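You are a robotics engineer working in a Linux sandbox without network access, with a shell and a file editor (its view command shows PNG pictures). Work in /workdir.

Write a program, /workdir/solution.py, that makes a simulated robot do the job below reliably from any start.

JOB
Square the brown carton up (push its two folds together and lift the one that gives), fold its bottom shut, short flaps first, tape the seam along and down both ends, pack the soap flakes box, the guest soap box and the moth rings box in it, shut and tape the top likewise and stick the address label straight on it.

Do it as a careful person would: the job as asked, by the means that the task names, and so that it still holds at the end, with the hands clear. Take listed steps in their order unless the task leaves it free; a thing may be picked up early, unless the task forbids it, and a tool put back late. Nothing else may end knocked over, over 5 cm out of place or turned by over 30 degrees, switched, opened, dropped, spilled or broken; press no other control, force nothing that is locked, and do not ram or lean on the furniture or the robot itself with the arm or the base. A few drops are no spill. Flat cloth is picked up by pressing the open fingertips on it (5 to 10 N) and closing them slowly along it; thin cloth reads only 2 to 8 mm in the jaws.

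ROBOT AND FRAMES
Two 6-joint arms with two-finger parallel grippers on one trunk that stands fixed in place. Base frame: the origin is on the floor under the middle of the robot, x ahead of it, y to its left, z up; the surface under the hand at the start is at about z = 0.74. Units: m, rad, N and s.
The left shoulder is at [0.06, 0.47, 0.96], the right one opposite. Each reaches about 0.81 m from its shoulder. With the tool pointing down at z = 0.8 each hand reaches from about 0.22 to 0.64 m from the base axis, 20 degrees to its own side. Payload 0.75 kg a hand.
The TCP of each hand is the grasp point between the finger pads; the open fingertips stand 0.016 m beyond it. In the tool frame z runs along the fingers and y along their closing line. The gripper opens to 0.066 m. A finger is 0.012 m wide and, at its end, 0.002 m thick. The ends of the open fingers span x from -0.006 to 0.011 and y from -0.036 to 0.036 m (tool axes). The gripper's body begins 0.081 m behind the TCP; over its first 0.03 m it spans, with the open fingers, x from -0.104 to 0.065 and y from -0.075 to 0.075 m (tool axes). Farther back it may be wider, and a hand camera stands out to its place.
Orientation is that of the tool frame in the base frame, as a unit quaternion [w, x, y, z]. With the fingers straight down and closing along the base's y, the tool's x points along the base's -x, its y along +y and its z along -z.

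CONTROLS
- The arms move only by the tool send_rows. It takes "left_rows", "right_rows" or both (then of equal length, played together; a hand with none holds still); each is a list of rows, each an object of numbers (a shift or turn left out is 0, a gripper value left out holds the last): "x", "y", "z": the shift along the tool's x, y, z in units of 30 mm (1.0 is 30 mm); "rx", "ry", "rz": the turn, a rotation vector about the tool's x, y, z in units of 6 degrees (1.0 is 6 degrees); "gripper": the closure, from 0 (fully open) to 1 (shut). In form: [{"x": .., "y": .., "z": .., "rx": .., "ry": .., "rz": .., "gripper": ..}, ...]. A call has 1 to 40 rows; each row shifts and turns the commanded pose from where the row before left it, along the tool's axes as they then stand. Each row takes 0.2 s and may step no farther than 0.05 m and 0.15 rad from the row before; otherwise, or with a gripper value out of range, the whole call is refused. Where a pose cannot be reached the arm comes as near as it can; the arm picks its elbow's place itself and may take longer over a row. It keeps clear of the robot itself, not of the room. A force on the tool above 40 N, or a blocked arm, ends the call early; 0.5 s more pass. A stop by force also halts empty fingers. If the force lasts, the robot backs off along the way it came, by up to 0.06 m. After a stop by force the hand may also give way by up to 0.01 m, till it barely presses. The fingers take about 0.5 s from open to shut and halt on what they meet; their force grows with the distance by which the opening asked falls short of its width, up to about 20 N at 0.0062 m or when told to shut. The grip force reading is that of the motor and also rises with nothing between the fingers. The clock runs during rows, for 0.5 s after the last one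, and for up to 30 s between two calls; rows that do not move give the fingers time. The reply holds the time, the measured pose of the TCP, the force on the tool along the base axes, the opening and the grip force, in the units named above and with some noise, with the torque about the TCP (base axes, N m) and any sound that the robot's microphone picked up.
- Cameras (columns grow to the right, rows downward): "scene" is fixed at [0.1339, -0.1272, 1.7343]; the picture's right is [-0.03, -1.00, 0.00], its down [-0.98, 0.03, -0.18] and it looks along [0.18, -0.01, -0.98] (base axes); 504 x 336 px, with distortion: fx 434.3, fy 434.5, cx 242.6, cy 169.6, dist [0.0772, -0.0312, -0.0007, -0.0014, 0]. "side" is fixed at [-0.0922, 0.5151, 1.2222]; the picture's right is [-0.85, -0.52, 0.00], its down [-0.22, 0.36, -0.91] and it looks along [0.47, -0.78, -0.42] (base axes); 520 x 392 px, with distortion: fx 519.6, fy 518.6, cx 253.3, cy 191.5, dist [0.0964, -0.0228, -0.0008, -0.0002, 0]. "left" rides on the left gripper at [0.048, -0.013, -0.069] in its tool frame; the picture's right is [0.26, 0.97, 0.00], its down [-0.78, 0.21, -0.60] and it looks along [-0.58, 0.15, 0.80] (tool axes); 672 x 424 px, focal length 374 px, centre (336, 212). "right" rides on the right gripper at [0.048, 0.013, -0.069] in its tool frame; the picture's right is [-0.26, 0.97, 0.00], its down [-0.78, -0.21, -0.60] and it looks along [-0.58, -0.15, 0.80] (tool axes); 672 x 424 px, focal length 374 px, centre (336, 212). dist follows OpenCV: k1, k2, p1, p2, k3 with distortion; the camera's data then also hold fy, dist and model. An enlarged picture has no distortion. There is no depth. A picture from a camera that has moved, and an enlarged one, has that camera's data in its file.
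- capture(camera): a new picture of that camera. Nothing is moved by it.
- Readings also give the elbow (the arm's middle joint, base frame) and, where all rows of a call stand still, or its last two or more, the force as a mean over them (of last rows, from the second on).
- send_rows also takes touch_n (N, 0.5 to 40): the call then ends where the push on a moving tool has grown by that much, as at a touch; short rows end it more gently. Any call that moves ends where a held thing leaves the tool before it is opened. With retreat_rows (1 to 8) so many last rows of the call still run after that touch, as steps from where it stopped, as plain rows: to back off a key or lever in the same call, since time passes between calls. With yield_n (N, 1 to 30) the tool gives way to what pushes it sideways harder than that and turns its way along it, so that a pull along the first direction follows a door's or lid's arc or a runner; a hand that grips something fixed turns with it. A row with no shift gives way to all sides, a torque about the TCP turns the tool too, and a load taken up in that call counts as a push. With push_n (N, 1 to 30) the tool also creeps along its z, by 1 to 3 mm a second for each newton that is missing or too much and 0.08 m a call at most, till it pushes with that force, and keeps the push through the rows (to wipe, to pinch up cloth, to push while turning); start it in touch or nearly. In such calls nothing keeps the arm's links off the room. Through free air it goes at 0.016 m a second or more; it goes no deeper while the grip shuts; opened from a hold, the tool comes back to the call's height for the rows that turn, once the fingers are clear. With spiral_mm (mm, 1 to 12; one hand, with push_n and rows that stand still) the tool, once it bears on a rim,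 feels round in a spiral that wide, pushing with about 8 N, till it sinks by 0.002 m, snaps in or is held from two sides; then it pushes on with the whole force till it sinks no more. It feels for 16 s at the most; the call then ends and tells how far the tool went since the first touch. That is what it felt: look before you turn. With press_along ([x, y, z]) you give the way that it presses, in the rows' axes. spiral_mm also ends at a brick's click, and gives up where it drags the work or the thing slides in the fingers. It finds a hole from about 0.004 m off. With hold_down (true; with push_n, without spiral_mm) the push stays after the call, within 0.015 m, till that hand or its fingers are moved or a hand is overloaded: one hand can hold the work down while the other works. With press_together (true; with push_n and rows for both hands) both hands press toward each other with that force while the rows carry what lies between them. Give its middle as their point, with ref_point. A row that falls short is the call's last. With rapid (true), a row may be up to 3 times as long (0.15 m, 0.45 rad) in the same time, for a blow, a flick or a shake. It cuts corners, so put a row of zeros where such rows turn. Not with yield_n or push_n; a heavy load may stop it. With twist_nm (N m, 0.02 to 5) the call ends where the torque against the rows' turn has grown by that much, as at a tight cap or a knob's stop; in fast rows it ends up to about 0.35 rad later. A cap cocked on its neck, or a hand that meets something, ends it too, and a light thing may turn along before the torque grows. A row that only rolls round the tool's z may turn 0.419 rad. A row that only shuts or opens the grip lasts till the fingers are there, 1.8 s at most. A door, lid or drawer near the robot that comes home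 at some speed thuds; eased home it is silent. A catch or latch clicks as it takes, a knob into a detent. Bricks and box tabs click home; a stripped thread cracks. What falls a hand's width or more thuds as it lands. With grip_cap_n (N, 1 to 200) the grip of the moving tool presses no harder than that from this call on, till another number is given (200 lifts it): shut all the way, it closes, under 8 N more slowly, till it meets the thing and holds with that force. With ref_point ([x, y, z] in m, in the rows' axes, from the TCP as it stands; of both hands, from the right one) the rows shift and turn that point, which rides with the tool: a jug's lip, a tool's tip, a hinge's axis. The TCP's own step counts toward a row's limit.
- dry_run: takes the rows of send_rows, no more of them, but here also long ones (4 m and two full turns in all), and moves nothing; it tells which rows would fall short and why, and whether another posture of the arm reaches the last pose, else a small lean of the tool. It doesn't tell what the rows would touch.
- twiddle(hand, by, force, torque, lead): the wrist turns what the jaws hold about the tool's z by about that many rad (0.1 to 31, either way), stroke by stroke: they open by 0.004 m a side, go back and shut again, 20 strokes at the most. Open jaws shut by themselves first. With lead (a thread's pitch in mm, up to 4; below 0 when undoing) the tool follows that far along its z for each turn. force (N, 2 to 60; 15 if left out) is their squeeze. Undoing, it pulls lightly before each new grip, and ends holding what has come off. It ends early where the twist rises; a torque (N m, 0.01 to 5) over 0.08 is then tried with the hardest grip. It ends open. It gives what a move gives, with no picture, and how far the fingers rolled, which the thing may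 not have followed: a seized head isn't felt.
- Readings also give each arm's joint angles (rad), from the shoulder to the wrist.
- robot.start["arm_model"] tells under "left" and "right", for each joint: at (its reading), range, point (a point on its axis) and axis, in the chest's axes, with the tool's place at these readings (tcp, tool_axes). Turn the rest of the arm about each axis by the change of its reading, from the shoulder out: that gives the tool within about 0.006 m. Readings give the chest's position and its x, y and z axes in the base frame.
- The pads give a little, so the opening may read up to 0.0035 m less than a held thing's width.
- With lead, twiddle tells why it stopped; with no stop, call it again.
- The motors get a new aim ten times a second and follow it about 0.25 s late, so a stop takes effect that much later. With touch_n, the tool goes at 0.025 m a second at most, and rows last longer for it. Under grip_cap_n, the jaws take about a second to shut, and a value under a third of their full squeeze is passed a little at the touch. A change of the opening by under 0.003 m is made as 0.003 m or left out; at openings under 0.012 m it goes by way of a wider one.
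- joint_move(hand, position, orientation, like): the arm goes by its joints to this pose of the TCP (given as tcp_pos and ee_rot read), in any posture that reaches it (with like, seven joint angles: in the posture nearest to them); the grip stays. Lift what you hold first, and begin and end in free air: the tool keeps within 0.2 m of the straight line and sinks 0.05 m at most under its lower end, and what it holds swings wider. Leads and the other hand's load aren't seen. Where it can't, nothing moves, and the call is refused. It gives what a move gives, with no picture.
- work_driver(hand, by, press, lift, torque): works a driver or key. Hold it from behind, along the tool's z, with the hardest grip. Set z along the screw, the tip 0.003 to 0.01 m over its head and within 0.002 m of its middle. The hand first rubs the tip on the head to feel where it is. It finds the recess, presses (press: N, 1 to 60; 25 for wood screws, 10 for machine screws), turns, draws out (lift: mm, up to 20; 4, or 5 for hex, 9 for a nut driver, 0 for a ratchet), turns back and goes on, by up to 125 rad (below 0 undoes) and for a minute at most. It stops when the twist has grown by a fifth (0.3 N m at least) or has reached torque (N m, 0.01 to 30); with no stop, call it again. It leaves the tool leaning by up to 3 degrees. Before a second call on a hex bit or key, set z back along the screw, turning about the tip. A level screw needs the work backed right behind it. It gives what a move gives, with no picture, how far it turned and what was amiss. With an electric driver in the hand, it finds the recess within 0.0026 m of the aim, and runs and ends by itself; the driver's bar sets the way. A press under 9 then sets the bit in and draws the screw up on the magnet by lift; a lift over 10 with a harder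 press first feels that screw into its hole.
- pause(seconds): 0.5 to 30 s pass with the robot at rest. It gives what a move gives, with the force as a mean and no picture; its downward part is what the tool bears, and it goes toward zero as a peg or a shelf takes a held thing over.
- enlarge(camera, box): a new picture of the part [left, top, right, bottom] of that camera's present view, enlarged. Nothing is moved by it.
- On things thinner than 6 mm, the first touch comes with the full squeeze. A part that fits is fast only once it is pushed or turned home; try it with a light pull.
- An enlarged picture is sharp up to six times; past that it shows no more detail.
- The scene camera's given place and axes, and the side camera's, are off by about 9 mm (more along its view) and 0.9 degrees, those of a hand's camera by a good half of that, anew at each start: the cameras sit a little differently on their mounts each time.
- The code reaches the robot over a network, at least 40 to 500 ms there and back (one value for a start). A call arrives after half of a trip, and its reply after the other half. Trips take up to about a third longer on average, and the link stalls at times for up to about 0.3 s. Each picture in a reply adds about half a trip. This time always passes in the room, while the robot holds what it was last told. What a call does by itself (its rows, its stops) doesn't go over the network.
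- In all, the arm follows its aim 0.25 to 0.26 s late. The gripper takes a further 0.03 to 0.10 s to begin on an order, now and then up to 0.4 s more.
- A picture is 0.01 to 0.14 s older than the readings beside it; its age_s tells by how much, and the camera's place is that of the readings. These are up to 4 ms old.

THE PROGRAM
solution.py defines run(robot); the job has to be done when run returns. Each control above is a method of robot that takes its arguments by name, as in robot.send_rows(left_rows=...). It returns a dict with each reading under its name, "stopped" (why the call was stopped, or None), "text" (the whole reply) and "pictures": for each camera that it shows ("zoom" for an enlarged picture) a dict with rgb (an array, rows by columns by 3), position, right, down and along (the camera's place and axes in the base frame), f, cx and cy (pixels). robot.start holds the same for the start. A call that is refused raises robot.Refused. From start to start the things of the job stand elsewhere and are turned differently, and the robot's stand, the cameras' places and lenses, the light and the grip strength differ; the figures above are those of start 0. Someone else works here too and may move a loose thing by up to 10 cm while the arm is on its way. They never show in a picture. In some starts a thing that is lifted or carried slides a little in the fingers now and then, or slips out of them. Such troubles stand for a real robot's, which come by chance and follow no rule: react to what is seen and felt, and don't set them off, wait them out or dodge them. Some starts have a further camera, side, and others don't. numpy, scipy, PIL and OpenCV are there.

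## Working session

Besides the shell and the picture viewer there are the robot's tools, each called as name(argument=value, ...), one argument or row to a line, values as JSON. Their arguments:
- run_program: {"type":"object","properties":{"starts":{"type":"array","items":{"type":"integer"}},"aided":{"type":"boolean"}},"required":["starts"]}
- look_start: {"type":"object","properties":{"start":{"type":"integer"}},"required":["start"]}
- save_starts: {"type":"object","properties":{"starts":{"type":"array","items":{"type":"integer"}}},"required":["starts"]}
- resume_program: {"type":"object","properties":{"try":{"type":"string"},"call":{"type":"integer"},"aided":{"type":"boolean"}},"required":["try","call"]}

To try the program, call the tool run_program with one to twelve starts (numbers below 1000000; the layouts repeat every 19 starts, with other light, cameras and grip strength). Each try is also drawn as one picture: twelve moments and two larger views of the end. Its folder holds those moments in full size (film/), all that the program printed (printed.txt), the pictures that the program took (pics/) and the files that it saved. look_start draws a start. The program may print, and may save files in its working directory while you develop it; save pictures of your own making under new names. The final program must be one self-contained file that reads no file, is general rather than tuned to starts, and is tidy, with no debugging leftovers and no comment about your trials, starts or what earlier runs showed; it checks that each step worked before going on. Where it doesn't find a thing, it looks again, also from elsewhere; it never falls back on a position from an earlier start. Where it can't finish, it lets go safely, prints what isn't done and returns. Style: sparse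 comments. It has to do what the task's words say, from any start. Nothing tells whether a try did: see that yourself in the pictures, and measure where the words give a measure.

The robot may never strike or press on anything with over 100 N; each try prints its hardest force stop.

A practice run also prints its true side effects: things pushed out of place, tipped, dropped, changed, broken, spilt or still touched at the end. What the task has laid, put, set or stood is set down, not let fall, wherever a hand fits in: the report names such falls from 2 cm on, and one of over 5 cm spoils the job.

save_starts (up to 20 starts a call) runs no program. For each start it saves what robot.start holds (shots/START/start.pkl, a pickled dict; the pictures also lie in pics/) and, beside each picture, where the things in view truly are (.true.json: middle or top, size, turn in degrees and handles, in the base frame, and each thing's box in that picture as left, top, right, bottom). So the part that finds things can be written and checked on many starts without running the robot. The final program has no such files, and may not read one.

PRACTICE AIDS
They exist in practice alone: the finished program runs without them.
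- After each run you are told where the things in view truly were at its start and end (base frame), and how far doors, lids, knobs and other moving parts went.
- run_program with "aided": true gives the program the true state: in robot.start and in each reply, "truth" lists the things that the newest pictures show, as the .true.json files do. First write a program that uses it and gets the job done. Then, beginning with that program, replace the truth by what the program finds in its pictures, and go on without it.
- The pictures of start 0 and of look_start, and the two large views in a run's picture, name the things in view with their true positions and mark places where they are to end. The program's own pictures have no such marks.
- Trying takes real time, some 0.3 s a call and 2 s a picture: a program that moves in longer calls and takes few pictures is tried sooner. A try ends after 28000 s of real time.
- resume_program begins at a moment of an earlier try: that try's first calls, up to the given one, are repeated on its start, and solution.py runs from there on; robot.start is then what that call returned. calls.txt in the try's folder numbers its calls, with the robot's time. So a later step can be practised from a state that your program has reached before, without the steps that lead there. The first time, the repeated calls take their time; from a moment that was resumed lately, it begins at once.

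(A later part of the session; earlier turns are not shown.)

```bash
cd /workdir && cat src/lib.py
```

```text
import numpy as np, json, pickle, cv2, math
from scipy.spatial.transform import Rotation as Ro
np.set_printoptions(precision=4,suppress=True,linewidth=160)
A=np.array
def R_of(q): return Ro.from_quat([q[1],q[2],q[3],q[0]]).as_matrix()
def rot(axis,deg):
    a=A(axis,float); return Ro.from_rotvec(a/np.linalg.norm(a)*np.radians(deg)).as_matrix()
def unit(v): v=A(v,float); return v/np.linalg.norm(v)
def frame(z,y):
    z=unit(z); y=A(y,float); y=unit(y-z*(y@z)); return np.column_stack([np.cross(y,z),y,z])
def frame_x(z,x):
    z=unit(z); x=A(x,float); x=unit(x-z*(x@z)); return np.column_stack([x,np.cross(z,x),z])
def sin(d): return math.sin(math.radians(d))
def cos(d): return math.cos(math.radians(d))
DOWN=np.diag([-1.,1,-1]); X,Y,Z=np.eye(3)
SH={'left':A([0.06,0.47,0.96]),'right':A([0.06,-0.47,0.96])}
SG={'left':-1,'right':1}; WALLS=[]
LO=A([-3.054,-1.815,0.035,-3.054,-1.8326,-3.054]); HI=A([3.054,1.2217,3.1067,3.054,2.199,3.054])
def Rz(a): c,s=math.cos(a),math.sin(a); return A([[c,-s,0],[s,c,0],[0,0,1.]])
def Ry(a): c,s=math.cos(a),math.sin(a); return A([[c,0,s],[0,1.,0],[-s,0,c]])
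def q6(q): return A([q[0],q[1],q[3],q[4],q[5],q[6]])
def fk(h,q):
    g=SG[h]; U=Rz(g*q[0])@Ry(q[1]); e=SH[h]+U@[0.06,0,0.3]; B=U@Ry(q[2]); w=e+0.3*B[:,2]
    R=B@Rz(g*q[3])@Ry(q[4])@Rz(g*q[5]); return w+0.2*R[:,2],R
def ik(h,p,R,flip=False):
    g=SG[h]; w=p-0.2*R[:,2]-SH[h]; a=math.atan2(w[1],w[0]); r=math.hypot(w[0],w[1]); d=math.hypot(r,w[2]); L=math.hypot(.06,.3)
    if d>L+0.3-1e-4 or d<0.03: return None
    q2=math.atan2(r,w[2])-math.acos((L*L+d*d-.09)/(2*L*d))-math.atan2(.06,.3)
    q3=math.pi-math.acos((L*L+.09-d*d)/(2*L*.3))+math.atan2(.06,.3)
    M=(Rz(a)@Ry(q2+q3)).T@R; f=-1 if flip else 1
    q5=f*math.acos(np.clip(M[2,2],-1,1)); q4=math.atan2(f*M[1,2],f*M[0,2]); q7=math.atan2(f*M[2,1],-f*M[2,0])
    return A([g*a,q2,q3,g*q4,q5,g*q7])
def ik_near(h,p,R,q0):
    c=[ik(h,p,R,f) for f in (0,1)]
    if c[0] is None: return None
    c=[q0+(q-q0+np.pi)%(2*np.pi)-np.pi for q in c]
    return min(c,key=lambda q:np.abs(q-q0).sum())
def okq(q,m=0.05): return q is not None and np.all(q>LO+m) and np.all(q<HI-m)
CAM={'left':(A([0.048,-0.013,-0.069]),A([[0.26,0.97,0],[-0.78,0.21,-0.6],[-0.58,0.15,0.8]]).T),
     'right':(A([0.048,0.013,-0.069]),A([[-0.26,0.97,0],[-0.78,-0.21,-0.6],[-0.58,-0.15,0.8]]).T)}
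def look(h,eye,at,xhint):
    t,C=CAM[h]; R=frame_x(unit(A(at)-eye),xhint)
    ax=np.cross(unit(C[:,2]),Z); R=R@Ro.from_rotvec(unit(ax)*math.acos(unit(C[:,2])[2])).as_matrix()
    return A(eye)-R@t,R
def quat(R): x,y,z,w=Ro.from_matrix(R).as_quat(); return [float(w),float(x),float(y),float(z)]
def proj(pic,P):
    P=np.atleast_2d(P)-pic['position']; x=P@pic['right']/(P@pic['along']); y=P@pic['down']/(P@pic['along'])
    if 'dist' in pic:
        k1,k2,p1,p2,k3=pic['dist']; r2=x*x+y*y; g=1+k1*r2+k2*r2*r2
        x,y=x*g+2*p1*x*y+p2*(r2+2*x*x),y*g+p1*(r2+2*y*y)+2*p2*x*y
    return np.column_stack([pic['cx']+pic['f']*x,pic['cy']+pic.get('fy',pic['f'])*y])
def lerp(a,b,n):
    w=Ro.from_matrix(a[1].T@b[1]).as_rotvec()
    return [(a[0]+(b[0]-a[0])*k/n,a[1]@Ro.from_rotvec(w*k/n).as_matrix()) for k in range(1,n+1)]
def ease(start,path):
    t=lerp(([start]+path)[-2],path[-1],8); return path[:-1]+[t[4],t[6],t[7]]
def tip(P,R,y=0): return A(P,float)-R@[0.003,y,0.016],R
class Counted:
    def __init__(s,r,b): s.r=r; s.b=b; s.Refused=r.Refused
    def __getattr__(s,k):
        def f(**kw):
            r=getattr(s.r,k)(**kw); s.b.n+=1; open('texts.txt','a').write(f'--- {s.b.n} {k}\n'+r['text']+'\n'); return r
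        return f
def posture(h,poses,q0):
    best=(-9,-9,None)
    for flip in (0,1):
        q=first=ik(h,*poses[0],flip); m=9
        for g in [poses[0]]+[g for a,b in zip(poses,poses[1:]) for g in lerp(a,b,max(1,math.ceil(gap(a,b))))]:
            q=None if q is None else ik_near(h,*g,q)
            if q is None: m=-8; break
            m=min(m,(q-LO).min(),(HI-q).min(),abs(q[4])-0.1)
        score=min(m,0.25)-0.01*np.abs(first-q0).sum() if first is not None else -8
        if score>best[0]: best=(score,m,first)
    return best[1:]
DEAD=A([3.4,15.,7.5,4.,5.,4.])*1e-3
def sag(q): return A([0,-0.012-0.057*(0.06*math.cos(q[1])+0.3*math.sin(q[1])),-0.006,0,0,0])
def jac(h,q):
    p,R=fk(h,q); J=np.zeros((6,6))
    for i in range(6):
        d=q.copy(); d[i]+=1e-5; p2,R2=fk(h,d); J[:3,i]=(p2-p)/1e-5; J[3:,i]=Ro.from_matrix(R2@R.T).as_rotvec()/1e-5
    return J
def gap(a,b): return max(np.linalg.norm(a[0]-b[0])/0.048,Ro.from_matrix(a[1].T@b[1]).magnitude()/0.145)
class Bot:
    KEEP=('cmd','goal','qg','bias','fr','mem','lost')
    def __init__(s,robot,cal):
        s.r=Counted(robot,s); s.n=0; s.states={}; s.mem={}; s.last=robot.start; s.truth={}; s.cal={h:A(v) for h,v in cal.items()}
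        s.note(s.last)
        if 'left_tcp_pos' not in s.last: s.note(s.r.pause(seconds=0.5))
        s.cmd={}; s.goal={}; s.qg={}; s.bias={}; s.fr={}; s.lost={}; s.log=[]
        for h in SH: s.sync(h)
        if RESUME:
            n,d,T=pickle.loads(RESUME); s.n+=n; s.__dict__.update(d); s.truth={**T,**s.truth}
        else:
            for h in SH: s.anchor(h)
        global BOT; BOT=s
    def mark(s,tag):
        s.note(s.r.pause(seconds=0.5)); s.states[tag]=pickle.loads(pickle.dumps((s.n,{k:getattr(s,k) for k in s.KEEP},s.truth))); print('MARK',tag,s.n)
        pickle.dump(s.states,open('states.pkl','wb'))
    def sync(s,h):
        s.cmd[h]=s.read(h); s.goal[h]=s.pose(h); s.qg[h]=s.q(h); s.bias[h]=np.zeros(6); s.fr[h]=np.zeros(6); s.lost[h]=True
    def anchor(s,h):
        q=s.q(h); p,R=fk(h,q-s.cal[h][:6]+sag(q))
        s.note(s.r.joint_move(hand=h,position=list(map(float,p)),orientation=quat(R),like=list(s.last[h+'_joint angles'])))
        s.sync(h); s.cmd[h]=(p,R); s.lost[h]=False
    def note(s,r):
        if 'left_tcp_pos' in r: s.last=r
        if r.get('stopped') and not getattr(s,'inplay',0):
            print('STOP idle',r['stopped'])
            for h in SH: s.sync(h)
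        for t in r.get('truth',[]) or []: s.truth[t['name']]=t
        return r
    def read(s,h): return A(s.last[h+'_tcp_pos']),R_of(s.last[h+'_ee_rot'])
    def q(s,h):
        q0=q6(s.last[h+'_joint angles']); q=ik_near(h,*s.read(h),q0)
        return (q if q is not None and np.abs(q-q0).max()<0.03 else q0)+s.cal[h][:6]
    def pose(s,h): return fk(h,s.q(h))
    def force(s,h): return A(s.last[h+'_wrist_force'])
    def aim(s,h,P,Q):
        q=ik_near(h,P,Q,s.qg[h])
        if not okq(q,0): raise RuntimeError(f'unreachable {h} {P} {q}')
        s.fr[h]=np.clip(s.fr[h]+(q-s.qg[h])/0.003,-1,1); s.qg[h]=q; s.goal[h]=(P,Q)
        return fk(h,q-s.cal[h][:6]+sag(q)+DEAD*s.fr[h]+s.bias[h])
    def play(s,paths,grips={},**kw):
        n=max(len(p) for p in paths.values()); rows={h:[] for h in paths}
        for i in range(n):
            aims={h:s.aim(h,*p[min(i,len(p)-1)]) for h,p in paths.items()}
            k=max(1,math.ceil(max(gap(s.cmd[h],aims[h]) for h in paths)))
            for h in paths:
                for p,R in lerp(s.cmd[h],aims[h],k):
                    p0,R0=s.cmd[h]
                    row=dict(zip(('x','y','z','rx','ry','rz'),map(float,[*R0.T@(p-p0)/0.03,*np.degrees(Ro.from_matrix(R0.T@R).as_rotvec())/6])))
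                    if h in grips: row['gripper']=float(grips[h])
                    rows[h].append(row); s.cmd[h]=(p,R)
        for i in range(0,len(rows[h]),40):
            s.inplay=1; r=s.note(s.r.send_rows(**{h+'_rows':v[i:i+40] for h,v in rows.items()},**kw)); s.inplay=0
            extra=[l for l in r['text'].split('\n') if not l.startswith(('left_','right_','chest','clock','left joints','right joints','stops so far','stopped in'))]
            s.log+=[(h,s.cmd[h],s.read(h),s.q(h)-s.cal[h][:6],s.force(h),A(r[h+'_moment'])) for h in SH if not s.lost[h] and not r['stopped']]; pickle.dump(s.log,open('log.pkl','wb'))
            if extra: print('TEXT',[l[:200] for l in extra])
            if 'hand out of reach' in r['text']: r['stopped']=r['stopped'] or 'short'
            if r['stopped']:
                print('STOP',r['stopped'][:90])
                for h in paths: s.sync(h)
                break
        return r
    def move(s,step=0.04,turn=0.12,grips={},kw={},**goals):
        n=1
        for h,(p,R) in goals.items():
            p0,R0=s.goal[h]
            n=max(n,math.ceil(np.linalg.norm(p-p0)/step),math.ceil(Ro.from_matrix(R0.T@R).magnitude()/turn))
        return s.play({h:ease(s.goal[h],lerp(s.goal[h],(A(p,float),R),n)) for h,(p,R) in goals.items()},grips,**kw)
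    def by(s,h,d,**kw): return s.move(**{h:(s.goal[h][0]+d,s.goal[h][1])},**kw)
    def grip(s,h,g,**kw): return s.play({h:[s.goal[h]]},{h:g},**kw)
    def jmove(s,**goals):
        qs={}
        for h,g in goals.items():
            if len(g)==6: q=A(g)
            else:
                q=ik(h,*g)
                if not okq(q,0): raise RuntimeError(f'unreachable {h} {g[0]} {q}')
            if s.lost[h]: s.anchor(h)
            qs[h]=q; s.bias[h]=np.zeros(6)
        n=1
        while True:
            paths={h:[fk(h,s.qg[h]+(q-s.qg[h])*k/n) for k in range(n+1)] for h,q in qs.items()}
            if all(gap(a,b)<0.85 for p in paths.values() for a,b in zip(p,p[1:])): break
            n+=1
        return s.play({h:ease(p[0],p[1:]) for h,p in paths.items()})
    def goto(s,h,*poses):
        if len(poses[0])==6: q=A(poses[0])
        else:
            m,q=posture(h,poses,s.qg[h])
            if m<0.02: raise RuntimeError(f'no posture {h} {m} {poses[0][0]} {q}')
        s.fr[h]=np.clip((q-s.q(h))/0.01,-1,1); qc=q-s.cal[h][:6]+sag(q)+DEAD*s.fr[h]; p,R=fk(h,qc)
        r=s.note(s.r.joint_move(hand=h,position=list(map(float,p)),orientation=quat(R),like=list(map(float,np.insert(qc,2,0)))))
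        if r['stopped']: return r
        s.cmd[h]=(p,R); s.goal[h]=fk(h,q); s.qg[h]=q; s.bias[h]=np.zeros(6); s.lost[h]=False
        if np.abs(s.q(h)-q).max()>0.05: print('POSTURE',h,q,s.q(h))
        return r
    def settle(s,*hs,n=3,tol=0.0012):
        for k in range(n):
            off=[h for h in hs if np.linalg.norm(s.goal[h][0]-s.pose(h)[0])>tol]
            if not off: break
            for h in off:
                e=s.qg[h]-s.q(h); e[np.abs(e)<0.001]=0; back=e*s.fr[h]<0
                s.bias[h]=s.bias[h]+e*np.where(back,0.5,0.9); s.fr[h]=np.where(back,np.sign(e)*0.8,s.fr[h])
            s.play({h:[s.goal[h]] for h in off})
    def rep(s,h,tag=''):
        p,R=s.pose(h); c,C=s.goal[h]
        print(f"{tag} {h[0]} t={s.last['clock']} p={p.round(3)} e={((p-c)*1000).round(0)} r={np.degrees(Ro.from_matrix(R@C.T).as_rotvec()).round(1)} F={s.force(h)} w={s.last[h+'_width']} g={s.last[h+'_grasp_force']}")
    def cap(s,c): return s.note(s.r.capture(camera=c))['pictures'][c]
    def zoom(s,c,box):
        W,H={'scene':(504,336),'side':(520,392)}.get(c,(672,424))
        box=A(box,float); box[[0,2]]+=max(0,-box[0])-max(0,box[2]-W); box[[1,3]]+=max(0,-box[1])-max(0,box[3]-H)
        return s.note(s.r.enlarge(camera=c,box=[int(b) for b in box]))['pictures']['zoom']
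    def zat(s,c,P,r):
        if not hasattr(s,'cams'): s.cams={}
        if c not in s.cams: s.cams[c]=s.cap(c)
        pic=s.cams[c]; u,v=proj(pic,P)[0]; k=min(160,r*pic['f']/np.linalg.norm(P-pic['position']))
        return s.zoom(c,[u-1.4*k,v-k,u+1.4*k,v+k])
def st(b,tag='',cams=('scene',),at=None,r=0.2):
    T={}
    for c in cams:
        if at is not None and c in('scene','side'): b.zat(c,A(at),r)
        else: b.cap(c)
    for t in b.note(b.r.pause(seconds=0.5))['truth']: T[t['name']]=t
    c=T.get('brown carton') or {}
    T={n:t for n,t in T.items() if n not in('brown carton left wall','brown carton back wall') or 'brown carton right wall' not in T}
    i=T.get('brown carton inside') or {}
    print(tag,'| C',c.get('centre'),c.get('yaw'),c.get('tilt'),'| in',i.get('top'),i.get('yaw'),'|',' '.join(f"{''.join(w[0] for w in n.split()[2:4]).upper()}={t['now']:.1f}" for n,t in sorted(T.items()) if 'now' in t))
    return T
def cframe(b):
    t=b.truth['brown carton inside']; Q=rot(Z,t['yaw']); O=A(t['top'])+Q@[0,0.042,0]; O[2]=0.74
    return O,Q
```

```bash
cd /workdir && for f in box e3 carton gun e8 e9 e10 e11 e12 e13 geo; do echo "#### $f"; cat src/$f.py; done
```

```text
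#### box
def park(b,name,P):
    t=b.truth[name]; c=A(t['centre']); a=(t['yaw']+90)%180-90
    if abs(t['size'][0]-t['size'][1])<0.002: a=(a+45)%90-45+90
    y=rot(Z,a)[:,0]; y=y if y[1]>0 else -y
    R=frame(-Z,y); p=c.copy(); p[2]=0.74+t['size'][2]-0.012
    b.jmove(left=(p+0.1*Z,R)); b.grip('left',0); b.move(left=(p+0.04*Z,R)); b.move(left=(p,R),step=0.02)
    b.grip('left',1,kw={}) if 0 else b.grip('left',1,grip_cap_n=8); b.rep('left','held')
    b.by('left',0.09*Z); q=A([*P,p[2]]); b.move(left=(q+0.09*Z,DOWN)); b.move(left=(q,DOWN),step=0.02); b.grip('left',0); b.by('left',0.1*Z)
#### e3
def lean(Q,deg,roll='rail'):
    ex=Q[:,0]; z=-Z*cos(deg)+ex*sin(deg)
    return frame(z,-ex*cos(deg)-Z*sin(deg)) if roll=='rail' else frame_x(z,-Z)
def run(robot):
    b=Bot(robot,CAL)
    b.cap('scene'); O,Q=cframe(b)
    P=lambda x,y,z: O+Q@[x,y,z]
    look_=lambda t,c=('side',): st(b,t,c,P(0.08,-0.03,0.05),0.19)
    if STAGE is None:
        for n,p in (('moth rings box',(0.3,0.52)),('guest soap box',(0.4,0.47)),('soap flakes box',(0.3,0.41))): park(b,n,p)
        b.mark('parked')
    if STAGE in(None,'parked'):
        R=lean(Q,0); b.jmove(right=tip(P(0.02,0,0.06),R)); b.move(right=tip(P(0.02,0,0.005),R),step=0.015); b.rep('right')
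        O=A([0.35,0.0,0.74]); Q=rot(Z,-90)
        b.move(right=tip(P(0.02,0,0.005),lean(Q,0)),step=0.01); b.rep('right'); b.by('right',0.08*Z); look_('slid'); O,Q=cframe(b)
        b.mark('slid')
    if STAGE in(None,'parked','slid'):
        RL=lean(Q,15); RR=lean(Q,-45,'cam'); R2=lean(Q,40)
        F=lambda x,y,z,R=RL: tip(P(x,y,z),R,0.034)
        b.goto('right',tip(P(0.095,0.03,0.07),RR),tip(P(0.095,0.03,0),RR)); b.grip('right',0); b.goto('left',F(0.036,-0.108,0.07),F(0.036,-0.108,0))
        b.move(right=tip(P(0.095,0.03,-0.002),RR),left=F(0.036,-0.108,0.02),step=0.015); b.rep('right')
        b.move(left=F(0.039,-0.108,0.009),step=0.005); b.rep('left'); b.zoom('left',[150,150,450,424]); look_('on')
        b.move(left=F(0.045,-0.108,0.007),step=0.003); b.rep('left')
        G=lambda a,x,R=RL: F(x,-0.05-0.058*cos(a),0.006+0.058*sin(a),R)
        b.move(left=G(0,0.056),step=0.003); b.rep('left'); b.zoom('left',[150,150,450,424]); look_('push')
        b.play({'left':[G(a,0.056) for a in np.linspace(0,38,9)[1:]]}); b.rep('left'); look_('a45')
        b.move(left=G(38,0.03),step=0.015); b.move(left=F(0.035,-0.11,0.019,R2),step=0.02); look_('back')
        b.move(left=F(0.062,-0.11,0.019,R2),step=0.01); look_('under')
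        for a0,a1 in((10,60),(60,95),(95,110)):
            b.play({'left':[G(a,0.062,R2) for a in np.linspace(a0,a1,6)]}); b.rep('left'); look_(f'a{a1}')
        b.move(left=F(0.0,-0.1,0.1,R2)); look_('free')
        b.mark('flap')
#### carton
def hold(b,h,free=None,g=0.8):
    p,R=b.pose(h); P,Q=b.goal[h]; e=np.r_[P+Q[:,2]*0.016-p-R[:,2]*0.016,Ro.from_matrix(Q@R.T).as_rotvec()]
    if free is not None: e[:3]-=free*(e[:3]@free)
    b.bias[h]=b.bias[h]+g*np.linalg.solve(jac(h,b.q(h)),e)
def slant(out,deg): return frame_x(-Z*cos(deg)-out*sin(deg),out*cos(deg)-Z*sin(deg))
def at(P,R,local): return A(P,float)-R@A(local,float),R
def square(b,O,Q):
    ex=Q[:,0]; P=lambda x,z: O+Q@[x,0,z]; ip=np.interp
    def L(a,gap=0,up=0):
        lean=ip(a,[25,85],[3,52])
        return at(P(-0.105-gap,0.0005+0.009*sin(lean)+up),slant(-ex,lean),[-0.001,0,0.016])
    def R(a,gap=0,up=0):
        c=A([0.213+0.147*cos(a),0.004+0.147*sin(a)]); c=c+gap*unit(c); d=ip(a,[20,70],[0.0025,0.005])
        return at(P(c[0]-0.105,c[1]+up),slant(ex,ip(a,[30,90],[30,-10])),[-0.001-0.42*d,0,0.016-d])
    b.goto('right',R(2,0.012,0.055),R(2),R(40),R(100)); b.goto('left',L(2,0.01,0.06),L(2),L(100))
    b.move(left=L(2,0.006,0.012),right=R(2,0.01,0.012),step=0.02); b.move(left=L(2,0.006),right=R(2,0.01),step=0.004)
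    b.move(left=L(2),right=R(2,-0.012),step=0.005)
    for a,sq in((8,0.012),(20,0.01),(32,0.008)):
        hold(b,'left',Z); hold(b,'right',ex); b.move(left=L(a),right=R(a,-sq),step=0.008)
    for h in SH: b.bias[h]=np.zeros(6)
    return L,R
def turn(b,c0,c1,ex,deg,off,tilt,half,look_):
    """half: half sizes (horizontal, vertical) at the start; off: grip point; tilt(t): lean about the tips' line"""
    ey=np.cross(Z,ex); w0=Z if abs(deg)==90 else ey
    def pose(h,t,gap,up=0):
        M=rot(ex,deg*t); out=SG[h]*ex; w=M@w0; n=np.cross(ex,w); c=c0+(c1-c0)*t
        c[2]=0.74+half[0]*abs(sin(deg*t))+half[1]*abs(cos(deg*t))+up
        R=frame(-out*cos(tilt(t))-n*sin(tilt(t)),w*side[h]); k=-0.001 if R[:,0]@out>0 else 0.008
        return at(c+M@off+out*(0.108+gap),R,[0.0035+(k-0.0035)*min(1,abs(tilt(t))/5),0,0.016])
    T=np.linspace(0,1,1+abs(deg)//6); side={}
    for h in SH:
        best=[]
        for side[h] in(1,-1):
            P=[pose(h,t,0.02) for t in T]; m=posture(h,P,b.qg[h])[0]; best.append((m,side[h]))
        print(h,best); side[h]=max(best)[1]
        b.goto(h,pose(h,0,0.05,0.15),*[pose(h,t,0,0.015) for t in T])
    b.move(**{h:pose(h,0,0.025) for h in SH},grips={h:0 for h in SH},step=0.025)
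    b.move(**{h:pose(h,0,-0.007) for h in SH},step=0.005); b.rep('left'); b.rep('right'); look_('grip')
    b.move(**{h:pose(h,0,-0.007,0.02) for h in SH},step=0.008)
    b.play({h:[pose(h,t,-0.007,0.02) for t in T[1:len(T)//2]] for h in SH}); look_('half')
    b.play({h:[pose(h,t,-0.007,0.02) for t in T[len(T)//2:]] for h in SH}); b.rep('left'); b.rep('right'); look_('turned')
    b.move(**{h:pose(h,1,-0.007,0) for h in SH},step=0.004); look_('down')
    b.move(**{h:pose(h,1,0.025) for h in SH},step=0.008); look_('free')
def stand_frame(b):
    T=b.truth; w={n:A(T['brown carton '+n+' wall']['centre']) for n in('left','right','back')}
    c=(w['left']+w['right'])/2; ex=w['right']-w['left']; ex[2]=0; ex=unit(ex if ex[1]<0 else -ex)
    return c+0.048*Z,np.column_stack([ex,np.cross(Z,ex),Z])
def up(g,d): return g[0]+d*Z,g[1]
def shift(g,d): return g[0]+d,g[1]
def pick(b,h,options):
    return max(options,key=lambda f:min(posture(h,f[1],b.qg[h])[0],0.3)-0.02*np.abs(posture(h,f[1],b.qg[h])[1]-b.qg[h]).sum() if posture(h,f[1],b.qg[h])[1] is not None else -9)[0]
def close(b,O,Q,look_,a0=46,stage=None):
    WALLS[:]=O,Q; ex,ey=Q[:,0],Q[:,1]; ip=np.interp; lin=lambda a,c,n: np.linspace(a,c,n+1)[1:]
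    def F(u,a,r,off,t):
        half,dz=(0.1065,-0.0035) if abs(u@ex)>0.5 else (0.0765,0); d=0.0017+off
        return O+t+u*(half-r*sin(a)+d*cos(a))+Z*(dz+r*cos(a)+d*sin(a))
    def straddle(u,lean,t,s):
        R=frame(-Z*cos(lean)-u*sin(lean),s*u)
        return lambda a,off=0: at(F(u,a,0.066*cos(lean)-0.0055,off,t),R,[0.0035,-s*0.034,0.016])
    Ls=pick(b,'left',[(f,[f(a0,0.03),f(90)]) for f in(straddle(-ex,45,0.01*ey,s) for s in(1,-1))])
    def Ra(a,off=0,dx=0,lean=12): return at(F(ex,a,0.055,off,0.022*ey-dx*ex),frame(-Z*cos(lean)-ex*sin(lean),-ex),[0.0035,-0.033,0.016])
    if stage is None:
        b.goto('left',up(Ls(a0,0.02),0.05),Ls(a0),Ls(90)); b.goto('right',up(Ra(0,0.015,0,25),0.04),Ra(0),Ra(90),Ra(90,0,0.02,0))
        b.move(left=Ls(a0,0.008),right=Ra(0,0.012),grips={'left':0,'right':0},step=0.025)
        b.play({'left':[Ls(a) for a in lin(a0,97,8)]}); look_('straddle'); b.rep('left')
        out=[Ls(70,0.005),up(Ls(50,0.03),0.01)]; O=O-0.004*ex
        b.move(right=Ra(0),step=0.006)
        b.play({'right':[Ra(a) for a in lin(0,92,13)]}); look_('rb'); b.rep('left'); b.rep('right')
        b.move(right=Ra(92,0,0.0185),step=0.005); b.move(right=Ra(98,0,0.022,0),step=0.005,turn=0.05); look_('span'); b.rep('right')
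        b.move(left=shift(b.goal['left'],-0.03*ex+0.02*Z),step=0.01); b.rep('right'); look_('spanned'); b.mark('spanned')
    def pinch(s):
        def f(a,lead=0,back=0):
            R=frame(ex,s*(ey*cos(a+lead)-Z*sin(a+lead))); return tip(F(-ey,a,0.058,-0.0017,-(0.083+back)*ex),R)
        return f
    if stage!='one':
        Ln=pick(b,'left',[(f,[f(0,0,0.06),f(0),f(40),f(72,14)]) for f in map(pinch,(1,-1))])
        b.move(left=shift(b.goal['left'],-0.05*ex+0.06*Z)); b.goto('left',Ln(0,0,0.07),Ln(0),Ln(40),Ln(72,14)); b.move(left=Ln(0),step=0.02,grips={'left':0.2})
        b.grip('left',1); look_('pinched'); b.rep('left')
        for As in(lin(0,12,3),lin(12,24,3),lin(24,48,5),lin(48,72,5)):
            b.play({'left':[Ln(a,min(a,14)) for a in As]}); look_(f'l{As[-1]}'); b.rep('left'); print(b.last['left_moment'])
        b.play({'left':[Ln(a) for a in lin(72,42,4)]}); b.grip('left',0.6); b.move(left=Ln(42,0,0.06),step=0.02); look_('let go')
        b.mark('one')
    Lt=pick(b,'left',[(f,[f(35,0.03),f(90)]) for f in(straddle(-ey,42,-0.01*ex,s) for s in(1,-1))])
    def push(x): R=frame_x(unit(-Z*0.77-ex*0.61-ey*0.18),x); return lambda a,off=0: tip(F(ey,a,0.057,off+0.003,0.0*ex),R)
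    b.by('left',-0.07*ey); b.goto('left',shift(Lt(35,0.04),-0.14*ex+0.03*Z),Lt(35,0.04),Lt(90)); b.move(left=Lt(30,0.03),grips={'left':0}); b.move(left=Lt(33,0.004),step=0.012)
    b.play({'left':[Lt(a) for a in lin(33,62,5)]}); look_('straddle1'); b.rep('left')
    b.play({'left':[Lt(a) for a in lin(62,98,6)]}); look_('straddle2'); b.rep('left'); O=O-0.004*ey
    b.by('right',0.02*Z,step=0.01); b.move(right=Ra(90,0.1,-0.05,30),grips={'right':1}); look_('out')
    Rf=pick(b,'right',[(f,[shift(f(0,0.03),0.1*ex+0.05*Z),f(0),f(90)]) for f in map(push,(Z,-Z))])
    b.goto('right',shift(Rf(0,0.03),0.12*ex+0.06*Z),Rf(0),Rf(90)); b.move(right=shift(Rf(0,0.03),0.02*Z)); b.move(right=Rf(0,0.012),step=0.02)
    for As in(lin(-10,20,5),lin(20,50,5),lin(50,96,7)):
        b.play({'right':[Rf(a) for a in As]}); look_(f'far{As[-1]}'); b.rep('right')
    b.move(left=Lt(50,0.03),right=up(Rf(65),0.06),step=0.012); look_('closed')
#### gun
def gun(b,tag,pic=True):
    p,R=b.pose('right')
    if pic: b.zat('side',p+R[:,2]*0.17,0.14)
    else: b.note(b.r.pause(seconds=0.5))
    g=b.truth.get('red tape gun')
    if g is None: b.cap('right'); g=b.truth['red tape gun']
    c=R.T@(A(g['centre'])-p)*1000; h=R.T@(A(g['handles'][0])-p)*1000; d=c-h
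    sw=math.degrees(math.atan2(-d[0],d[2])); ip=math.degrees(math.atan2(d[1],math.hypot(d[0],d[2])))-10.6
    print(tag,'in tool: h',h.round(0),'swing',round(sw,1),'inplane',round(ip,1))
    if np.linalg.norm(h)>50: return 20
    if pic: b.mem['gun']=(sw,h/1000)
    return sw
def gun_at(b,P,phi,pull=-Y):
    sw,h=b.mem['gun']; S=rot(Y,-sw)
    R=frame(-Z*cos(phi)-pull*sin(phi),-pull*cos(phi)+Z*sin(phi))@S.T
    return A(P)-R@(h+S@[0,-0.035,0.2345]),R
def take_gun(b,G,yaw):
    Q=rot(Z,yaw)
    R=frame_x(-Z,Q[:,0]*-1); p=G+Q@[-0.088,-0.0175,0.008]
    b.jmove(right=(p+0.15*Z,R)); b.move(right=(p+0.06*Z,R))
    b.move(right=(p,R),step=0.02)
    b.grip('right',1)
    def arc(a): return p+Q[:,0]*0.235*(1-cos(a))+Z*(0.235*sin(a)-0.029*(1-cos(a))),R
    b.play({'right':[arc(a) for a in np.linspace(0,80,14)[1:]]})
    p=A([0.47,-0.48,1.02]); a=gun(b,'align')+4
    b.move(right=(p,rot(Y,-a)@DOWN),turn=0.06)
    b.move(right=(A([0.38,-0.45,1.08]),DOWN),turn=0.1); gun(b,'vertical')
def gun_pose(b,P,phi,pull,give=0):
    sw,h=b.mem['gun']; S=rot(Y,-sw); M=rot(X,-give); t=phi-give
    R=frame(-Z*cos(t)-pull*sin(t),-pull*cos(t)+Z*sin(t))@S.T
    return A(P)-R@(h+S@M@[0,-0.035,0.2345])+0.006*Z,R
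def gun_points(b):
    sw,h=b.mem['gun']; t=np.radians(np.arange(0,360,20))
    P=[(x,0.027+0.055*math.cos(a),0.1254+0.055*math.sin(a)) for a in t for x in(-0.025,0,0.028)]
    P+=[(x,-0.035+0.0125*math.cos(a),0.2345+0.0125*math.sin(a)) for a in t[::3] for x in(-0.025,0,0.028)]
    P+=[(0.028,y,z) for z in np.arange(0.05,0.23,0.015) for y in(-0.012-(z-0.05)*0.16,)]+[(x,y,z) for x in(-0.019,0.019) for y in(-0.01,0.01) for z in np.arange(0,0.06,0.015)]
    return h+A(P)@(rot(Y,-sw)@rot(X,-b.mem.get('give',0))).T
#### e8
def closed_frame(b):
    T=b.truth; t=T['brown carton']; Q=rot(Z,t['yaw']); O=A(t['centre'])+Q@[0,0.0765,0]; O[2]=t['centre'][2]+0.048
    return O,Q
def run(robot):
    b=Bot(robot,CAL); fake='fake' in str(type(robot)).lower(); lin=lambda a,c,n: np.linspace(a,c,n+1)[1:]
    b.cap('scene'); O,Q=closed_frame(b); ex,ey=Q[:,0],Q[:,1]; P=lambda x,y,z: O+Q@[x,y,z]; WALLS[:]=O,Q; print(O,ex)
    look_=lambda t,c=('side',): st(b,t,c,P(0.03,0,0.0),0.15)
    H=lambda x,z: tip(P(x,0,z),frame(-Z*cos(35)+Q[:,0]*sin(35),Q[:,1]))
    b.by('right',0.08*Z+0.12*ex); b.goto('right',(A([0.3,-0.42,1.0]),DOWN)); b.grip('right',0)
    take_gun(b,A([0.376,-0.464,0.769]),2)
    b.by('left',0.08*Z-0.04*ex); b.goto('left',H(-0.04,0.1),H(-0.04,0)); b.move(left=H(-0.04,0.05)); b.move(left=H(-0.04,0.002),step=0.008); b.rep('left'); look_('held')
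    O=A([0.32,-0.11,O[2]]); Q=rot(Z,-90); WALLS[:]=[]
    b.move(left=H(-0.04,0.002),step=0.01); b.rep('left'); b.move(left=H(-0.04,0.1),step=0.015); look_('dragged',('scene',))
    b.jmove(left=(A([0.3,0.15,1.1]),DOWN))
    b.jmove(right=(A([0.3,-0.29,1.2]),rot(Z,-90)@DOWN))
    b.goto('left',look('left',A([0.3,0.03,1.1]),A([0.3,-0.29,1.08]),-Z)); b.cap('left')
    b.jmove(right=(A([0.3,-0.29,1.2]),rot(Z,90)@DOWN)); b.cap('left')
    b.jmove(right=(A([0.3,-0.3,1.2]),DOWN)); gun(b,'x'); b.mark('moved')
#### e9
def run(robot):
    b=Bot(robot,CAL); lin=lambda a,c,n: np.linspace(a,c,n+1)[1:]; ip=np.interp
    O,Q=A([0.319,-0.109,0.912]),rot(Z,-90); ex,ey=Q[:,0],Q[:,1]; P=lambda x,y,z: O+Q@[x,y,z]; WALLS[:]=O,Q
    def look_(t,c=('scene',),x=0):
        b.rep('right',t); st(b,t,c,P(x,0,0.0),0.14); gun(b,t,0)
    def H(x,z,az,lean=45): M=rot(Z,az); return tip(P(x,0,z),frame(-Z*cos(lean)+M@ex*sin(lean),M@ey))
    def G(x,z,phi,a,press,give=6.2):
        n=-ex*cos(a)+Z*sin(a); return gun_pose(b,P(x,0,z)+n*(0.0125-press),phi,ex,give)
    b.mem['give']=6
    b.move(right=G(0.122,0.004,65,135,0,4),step=0.008); b.move(right=G(0.116,-0.01,84,180,0,-1),step=0.01); look_('out',('side',),0.1)
    for p in np.arange(0,0.026,0.003):
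        r=b.play({'right':[G(0.108,-0.01,84,180,p,-1)]}); b.rep('right',str(p))
        if 'rip' in r['text']: break
    p+=0.003; look_('land',('side',),0.1)
    for z,g in((-0.02,2),(-0.03,4),(-0.04,5),(-0.05,5)):
        b.move(right=G(0.108,z,84+g,180,p,g),step=0.006); b.rep('right',str(z)); gun(b,'',0)
    look_('down',('side',),0.1)
    b.move(right=G(0.16,-0.02,60,180,0,0),step=0.015); b.move(right=G(0.2,0.05,35,180,0,0),step=0.015); look_('away',('side',),0.05)
    b.move(left=H(-0.1,0.05,0,42),step=0.015); b.mark('tacked')
#### e10
def flip(b,c0,c1,ex,deg,off,tilt,corners,look_):
    ey=np.cross(Z,ex)
    def pose(h,t,gap,up=0):
        M=rot(ex,deg*t); out=SG[h]*ex; n=M@Z; c=c0+(c1-c0)*t
        c[2]=0.74-min((M@(y*ey+z*Z))[2] for y,z in corners)+up
        R=frame_x(-out*cos(tilt(t))-n*sin(tilt(t)),rot(ex,-18)@n)
        return at(c+M@off+out*(0.108+gap),R,[0.0035,0,0.016])
    T=np.linspace(0,1,1+abs(deg)//6)
    for h in SH:
        b.goto(h,pose(h,0,0.05,0.15),*[pose(h,t,0,0.015) for t in T])
    b.move(**{h:pose(h,0,0.025) for h in SH},grips={h:0 for h in SH},step=0.025)
    b.move(**{h:pose(h,0,-0.007) for h in SH},step=0.005); b.rep('left'); b.rep('right'); look_('grip')
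    b.move(**{h:pose(h,0,-0.007,0.02) for h in SH},step=0.008)
    b.play({h:[pose(h,t,-0.007,0.02) for t in T[1:len(T)//2]] for h in SH}); look_('half')
    b.play({h:[pose(h,t,-0.007,0.02) for t in T[len(T)//2:]] for h in SH}); b.rep('left'); b.rep('right'); look_('turned')
    b.move(**{h:pose(h,1,-0.007,0) for h in SH},step=0.004); look_('down')
    b.move(**{h:pose(h,1,0.025) for h in SH},step=0.008); b.move(**{h:pose(h,1,0.05,0.15) for h in SH}); look_('free')
def put_gun(b,G,yaw):
    Q=rot(Z,yaw); u=Q[:,0]; R=frame_x(-Z,-u); p=G+Q@[-0.088,-0.0175,0.008]; sw=b.mem['gun'][0]
    def arc(a,up=0): return p+u*(0.241*(1-cos(a))+0.03*sin(a))+Z*(0.241*sin(a)-0.03*(1-cos(a))+up),rot(Q[:,1],-min(15,a/3))@R
    a0=75+sw; print(a0)
    b.move(right=arc(a0,0.05)); gun(b,'above'); b.move(right=arc(a0,0.01),step=0.02); b.move(right=arc(a0),step=0.004); b.rep('right')
    for a1 in(50,25,0):
        b.play({'right':[arc(a,-0.002) for a in np.linspace(a0,a1,6)[1:]]}); a0=a1; b.rep('right'); b.zat('side',G,0.2); print(b.truth.get('red tape gun'))
    b.grip('right',0); b.by('right',0.1*Z); b.zat('side',G,0.2); print(b.truth.get('red tape gun')); del b.mem['gun']
def run(robot):
    b=Bot(robot,CAL); lin=lambda a,c,n: np.linspace(a,c,n+1)[1:]; ip=np.interp
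    O,Q=A([0.316,-0.1145,0.912]),rot(Z,-92); ex,ey=Q[:,0],Q[:,1]; P=lambda x,y,z: O+Q@[x,y,z]; WALLS[:]=O,Q
    b.jmove(left=(A([0.3,0.2,1.05]),DOWN)); b.jmove(right=(A([0.4,-0.45,1.12]),DOWN))
    put_gun(b,A([0.376,-0.464,0.769]),2); b.mark('put')
    O=A([0.316,-0.124,0.912]); WALLS[:]=[]
    flip(b,O,A([0.33,-0.11,0]),ex,-180,-0.012*Z,lambda t:7-14*t,[(y,z) for y in(-0.078,0.078) for z in(-0.124,0.048)],lambda t: st(b,t,('side',),O-0.06*Z,0.2))
    b.cap('scene'); b.mark('upright')
#### e11
def carry(b,c0,c1,ex0,ex1):
    def pose(h,c,ex,gap,up=0):
        out=SG[h]*ex; R=frame_x(-out*cos(7)-Z*sin(7),rot(ex,-18)@-Z)
        return at([c[0],c[1],0.802+up]+out*(0.108+gap),R,[0.0035,0,0.016])
    b.move(**{h:pose(h,c0,ex0,0.025) for h in SH},step=0.025); b.move(**{h:pose(h,c0,ex0,-0.005) for h in SH},step=0.005)
    b.move(**{h:pose(h,c0,ex0,-0.005,0.015) for h in SH},step=0.008); b.move(**{h:pose(h,c1,ex1,-0.005,0.015) for h in SH},step=0.02)
    b.move(**{h:pose(h,c1,ex1,-0.005) for h in SH},step=0.004); b.move(**{h:pose(h,c1,ex1,0.025) for h in SH},step=0.008); b.move(**{h:pose(h,c1,ex1,0.05,0.15) for h in SH})
def upright_frame(b,guess):
    T=b.truth
    if 'fake' in str(type(b.r.r)).lower(): return A([*guess,0.838]),rot(Z,-90)
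    t=T['brown carton']; Q=rot(Z,t['yaw']); O=A(t['centre'])-Q@[0,0.0765,0]-0.003*Q[:,0]*(-1); O[2]=0.838
    print('frame',O,t['yaw']); return O,Q
def flap(O,Q,u,a,r,off,t=0):
    half,dz=(0.1065,-0.0035) if abs(u@Q[:,0])>0.5 else (0.0765,0)
    return O+t+u*(half-r*sin(a)+off*cos(a))+Z*(dz+r*cos(a)+off*sin(a))
def spread(b,O,Q,look_):
    ex,ey=Q[:,0],Q[:,1]; lin=lambda a,c,n: np.linspace(a,c,n+1)[1:]
    for U,lean,amax in(({'left':-ex,'right':ex},20,58),({'left':-ey,'right':ey},35,58)):
        def f(h,a,up=0):
            out=SG[h]*ex; R=frame_x(-Z*cos(lean)-out*sin(lean),-out)
            return tip(flap(O,Q,U[h],a,0.058,-0.005)+up*Z,R)
        for h in SH: b.goto(h,shift(f(h,15,0.08),SG[h]*ex*0.05),f(h,15),f(h,-amax))
        b.move(**{h:f(h,15,0.035) for h in SH},grips={h:1 for h in SH}); b.move(**{h:f(h,15) for h in SH},step=0.012); look_('in')
        b.play({h:[f(h,a) for a in lin(15,-amax,12)] for h in SH}); b.rep('left'); b.rep('right'); look_('out')
        b.play({h:[f(h,a) for a in lin(-amax,-10,4)] for h in SH}); b.move(**{h:shift(f(h,-10,0.06),SG[h]*ex*0.04) for h in SH}); look_('free')
def pack(b,name,O,Q,x,y,th):
    t=b.truth[name]; c=A(t['centre']); H=t['size'][2]; a=(t['yaw']+180)%180-180; w=t['size'][0]
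    T=rot(Z,180)@rot(X,th)@frame(-Z,X); G=lambda c,Qb,up=0: tip(c+Z*(H/2-0.016+up),Qb@T)
    Qb=rot(Z,a); b.move(left=G(c,Qb,0.2)); b.move(left=G(c,Qb,0.04),grips={'left':0}); b.move(left=G(c,Qb),step=0.02); b.grip('left',1,grip_cap_n=12); b.rep('left','held')
    d=O+Q@[x,y,0]; d[2]=0.748+H/2
    b.move(left=G(c,Qb,0.19)); b.move(left=G(d,Q,0.18)); b.move(left=G(d,Q,0.01),step=0.015); b.move(left=G(d,Q),step=0.004); b.rep('left','down'); b.zat('side',O,0.15)
    b.grip('left',1-(w+0.008)/0.066); b.move(left=G(d,Q,0.03),step=0.01); b.move(left=G(d,Q,0.17),step=0.025); b.move(left=shift(G(d,Q,0.19),0.2*Y)); st(b,name,('scene',),O,0.15); print(b.truth[name]['centre'],b.truth[name]['yaw'],d)
def run(robot):
    b=Bot(robot,CAL); look_=lambda t: st(b,t,('side',),A([0.32,0.02,0.86]),0.16)
    if STAGE=='upright':
        carry(b,A([0.339,-0.107]),A([0.31,0.02]),rot(Z,-92)[:,0],-Y); b.cap('scene'); O,Q=upright_frame(b,[0.32,0.02]); WALLS[:]=O,Q
        spread(b,O,Q,look_); b.mark('spread')
    b.jmove(right=(A([0.3,-0.33,1.05]),DOWN)); b.move(left=shift(b.goal['left'],0.1*Y+0.05*Z)); b.goto('left',(A([0.3,0.3,1.05]),DOWN))
    for n,x,y,th in(('guest soap box',0.021,0.027,-22),('soap flakes box',-0.04,0,-10),('moth rings box',0.035,-0.043,8)):
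        b.cap('scene'); O,Q=upright_frame(b,[0.32,0.02]); WALLS[:]=[]; pack(b,n,O,Q,x,y,th)
    b.mark('packed')
#### e12
def close_top(b,O,Q,look_):
    WALLS[:]=O,Q; ex,ey=Q[:,0],Q[:,1]; ip=np.interp; lin=lambda a,c,n: np.linspace(a,c,n+1)[1:]
    def F(u,a,r,off,t):
        half,dz=(0.1065,-0.0035) if abs(u@ex)>0.5 else (0.0765,0); d=0.0017+off
        return O+t+u*(half-r*sin(a)+d*cos(a))+Z*(dz+r*cos(a)+d*sin(a))
    def straddle(u,lean,t,s,tilt=0):
        R=frame((-Z*cos(lean)-u*sin(lean))*cos(tilt)+ex*sin(tilt),s*(u*cos(lean)-Z*sin(lean)))
        return lambda a,off=0: at(F(u,a,0.066*cos(lean)-0.0055,off,t),R,[0.0035,-s*0.034,0.016])
    Ls=pick(b,'left',[(f,[f(-26,0.03),f(90)]) for f in(straddle(-ex,48,0.032*ey,s) for s in(1,-1)) if f(90)[1][:,0]@ey>0])
    def Ra(a,off=0,dx=0,lean=12): lean=max(lean,8-a); return at(F(ex,a,0.055,off,0.032*ey-dx*ex),frame(-Z*cos(lean)-ex*sin(lean),-ex),[0.0035,-0.033,0.016])
    b.goto('left',up(Ls(-26,0.025),0.07),Ls(-26),Ls(90)); b.goto('right',up(Ra(-26,0.018),0.07),Ra(-26),Ra(90),Ra(90,0,0.02,0))
    b.grip('right',0); b.move(left=Ls(-26,0.018),right=Ra(-26,0.015),grips={'left':0,'right':0},step=0.025); look_('at')
    As=lin(-38,40,10); b.play({'left':[Ls(a) for a in As],'right':[Ra(a) for a in As]}); look_('half')
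    b.play({'left':[Ls(a) for a in lin(40,97,8)],'right':[Ra(a) for a in lin(40,92,8)]}); look_('rb'); b.rep('left'); b.rep('right')
    b.move(right=Ra(92,0,0.0185),step=0.005); b.move(right=Ra(98,0,0.022,0),step=0.005,turn=0.05); look_('span'); b.rep('right')
    b.move(left=shift(b.goal['left'],-0.03*ex+0.02*Z),step=0.01); b.rep('right'); look_('spanned')
    def pinch(s):
        def f(a,lead=0,back=0):
            c=a+lead; R=frame(ex*cos(15)-(Z*cos(c)+ey*sin(c))*sin(15),s*(ey*cos(c)-Z*sin(c))); return tip(F(-ey,a,0.056,-0.0017,-(0.083+back)*ex),R)
        return f
    Ln=pick(b,'left',[(f,[f(-23,0,0.06),f(-23),f(40),f(72,14)]) for f in map(pinch,(1,-1))])
    b.move(left=shift(b.goal['left'],-0.05*ex+0.1*Z)); b.goto('left',up(Ln(-23,0,0.07),0.06),Ln(-23),Ln(40),Ln(72,14)); b.move(left=Ln(-23,0,0.06)); b.move(left=Ln(-23),step=0.02,grips={'left':0.2})
    b.grip('left',1,grip_cap_n=200); look_('pinched'); b.rep('left')
    for As in(lin(-23,12,7),lin(12,48,8),lin(48,72,5)):
        b.play({'left':[Ln(a,min(a+23,14)) for a in As]}); look_(f'l{As[-1]}'); b.rep('left')
    b.play({'left':[Ln(a) for a in lin(72,42,4)]}); b.grip('left',0.6); b.move(left=Ln(42,0,0.06),step=0.02); look_('let go')
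    b.mark('one')
    Lt=pick(b,'left',[(f,[f(35,0.03),f(90)]) for f in(straddle(-ey,22,-0.05*ex,s,22) for s in(1,-1)) if f(90)[1][:,0]@ex>0])
    def push(x): R=frame_x(unit(-Z*0.77-ex*0.61-ey*0.18),x); return lambda a,off=0: tip(F(ey,a,0.057,off+0.003,-0.04*ex),R)
    b.by('left',-0.05*ey+0.05*Z); b.goto('left',shift(Lt(35,0.04),-0.14*ex+0.03*Z),Lt(35,0.04),Lt(90)); b.move(left=Lt(25,0.03),grips={'left':0}); b.move(left=Lt(28,0.004),step=0.012)
    b.play({'left':[Lt(a) for a in lin(28,98,11)]}); look_('straddle2'); b.rep('left'); O=O-0.004*ey
    b.by('right',0.02*Z,step=0.01); b.move(right=Ra(90,0.1,-0.05,30),grips={'right':1}); look_('out')
    Rf=pick(b,'right',[(f,[shift(f(-23,0.03),0.1*ex+0.05*Z),f(-23),f(90)]) for f in map(push,(Z,-Z))])
    b.goto('right',shift(Rf(-23,0.03),0.12*ex+0.08*Z),Rf(-23),Rf(90)); b.move(right=shift(Rf(-23,0.025),0.05*Z)); b.move(right=Rf(-23,0.018),step=0.02)
    for As in(lin(-38,20,9),lin(20,96,12)):
        b.play({'right':[Rf(a) for a in As]}); look_(f'far{As[-1]}'); b.rep('right')
    b.move(left=Lt(50,0.03),right=up(Rf(65),0.06),step=0.012); look_('closed')
def run(robot):
    b=Bot(robot,CAL); look_=lambda t: st(b,t,('side',),A([0.32,0.02,0.86]),0.16)
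    close_top(b,A([0.3157,0.0223,0.838]),rot(Z,-88),look_); b.mark('closed')
#### e13
def run(robot):
    b=Bot(robot,CAL); C=A([0.316,-0.124,0.914])
    def lab(t,c='side'):
        b.zat(c,C,0.11); b.rep('left',t); l=b.truth['address label']; print(l['centre'],l['yaw'],l['tilt'],l['foot_top_z'])
    b.jmove(right=(A([0.3,-0.55,1.1]),DOWN))
    b.by('left',-0.005*Z,step=0.003); lab('lower'); b.grip('left',0.9); lab('open')
    z=b.goal['left'][1][:,2].copy(); z[2]=0
    for k in range(3): b.by('left',-0.012*unit(z),step=0.004); lab('back')
    b.by('left',0.08*Z); lab('up','scene'); b.mark('laid')
    R=frame(-Z*cos(30)-Y*sin(30),X)
    b.goto('left',tip(C+0.08*Z,R)); b.grip('left',0.3)
    for y in(-0.03,0.0,0.04):
        b.move(left=tip(C+[0,y,0.015],R)); b.move(left=tip(C+[0,y,-0.008],R),step=0.004); lab('press'); b.move(left=tip(C+[0,y,0.02],R),step=0.01)
    b.by('left',0.1*Z+0.1*Y); lab('done'); lab('done','scene')
#### geo
def block(lo,hi,step=0.014):
    g=[np.linspace(a,c,max(2,math.ceil((c-a)/step)+1)) for a,c in zip(lo,hi)]
    P=np.stack(np.meshgrid(*g),-1).reshape(-1,3)
    return P[((P==A(lo))|(P==A(hi))).any(1)]
def hand_points(h,width):
    P=[block((-0.033,-0.075,-0.1),(0.027,0.075,-0.075)),block((0.035,SG[h]*0.013-0.011,-0.088),(0.057,SG[h]*0.013+0.011,-0.068)),
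       block((-0.104,-0.022,-0.125),(-0.055,0.022,-0.085)),block((-0.055,-0.02,-0.125),(-0.03,0.02,-0.1)),block((-0.033,-0.035,-0.225),(0.03,0.035,-0.1),0.02)]
    for d in np.linspace(0,0.084,8):
        k=min(d,0.064); x0,x1=-0.001-0.42*k,0.008+0.31*k
        P.append([(x,s*(width/2+y),0.016-d) for s in(-1,1) for x in np.linspace(x0,x1,3) for y in(0.087*k,0.002+0.42*k)])
    return np.vstack(P)
def arm_points(h,q,width):
    p,R=fk(h,q); w=p-0.2*R[:,2]; e=SH[h]+Rz(SG[h]*q[0])@Ry(q[1])@[0.06,0,0.3]
    return p+hand_points(h,width)@R.T,np.linspace(w,e,12)
```

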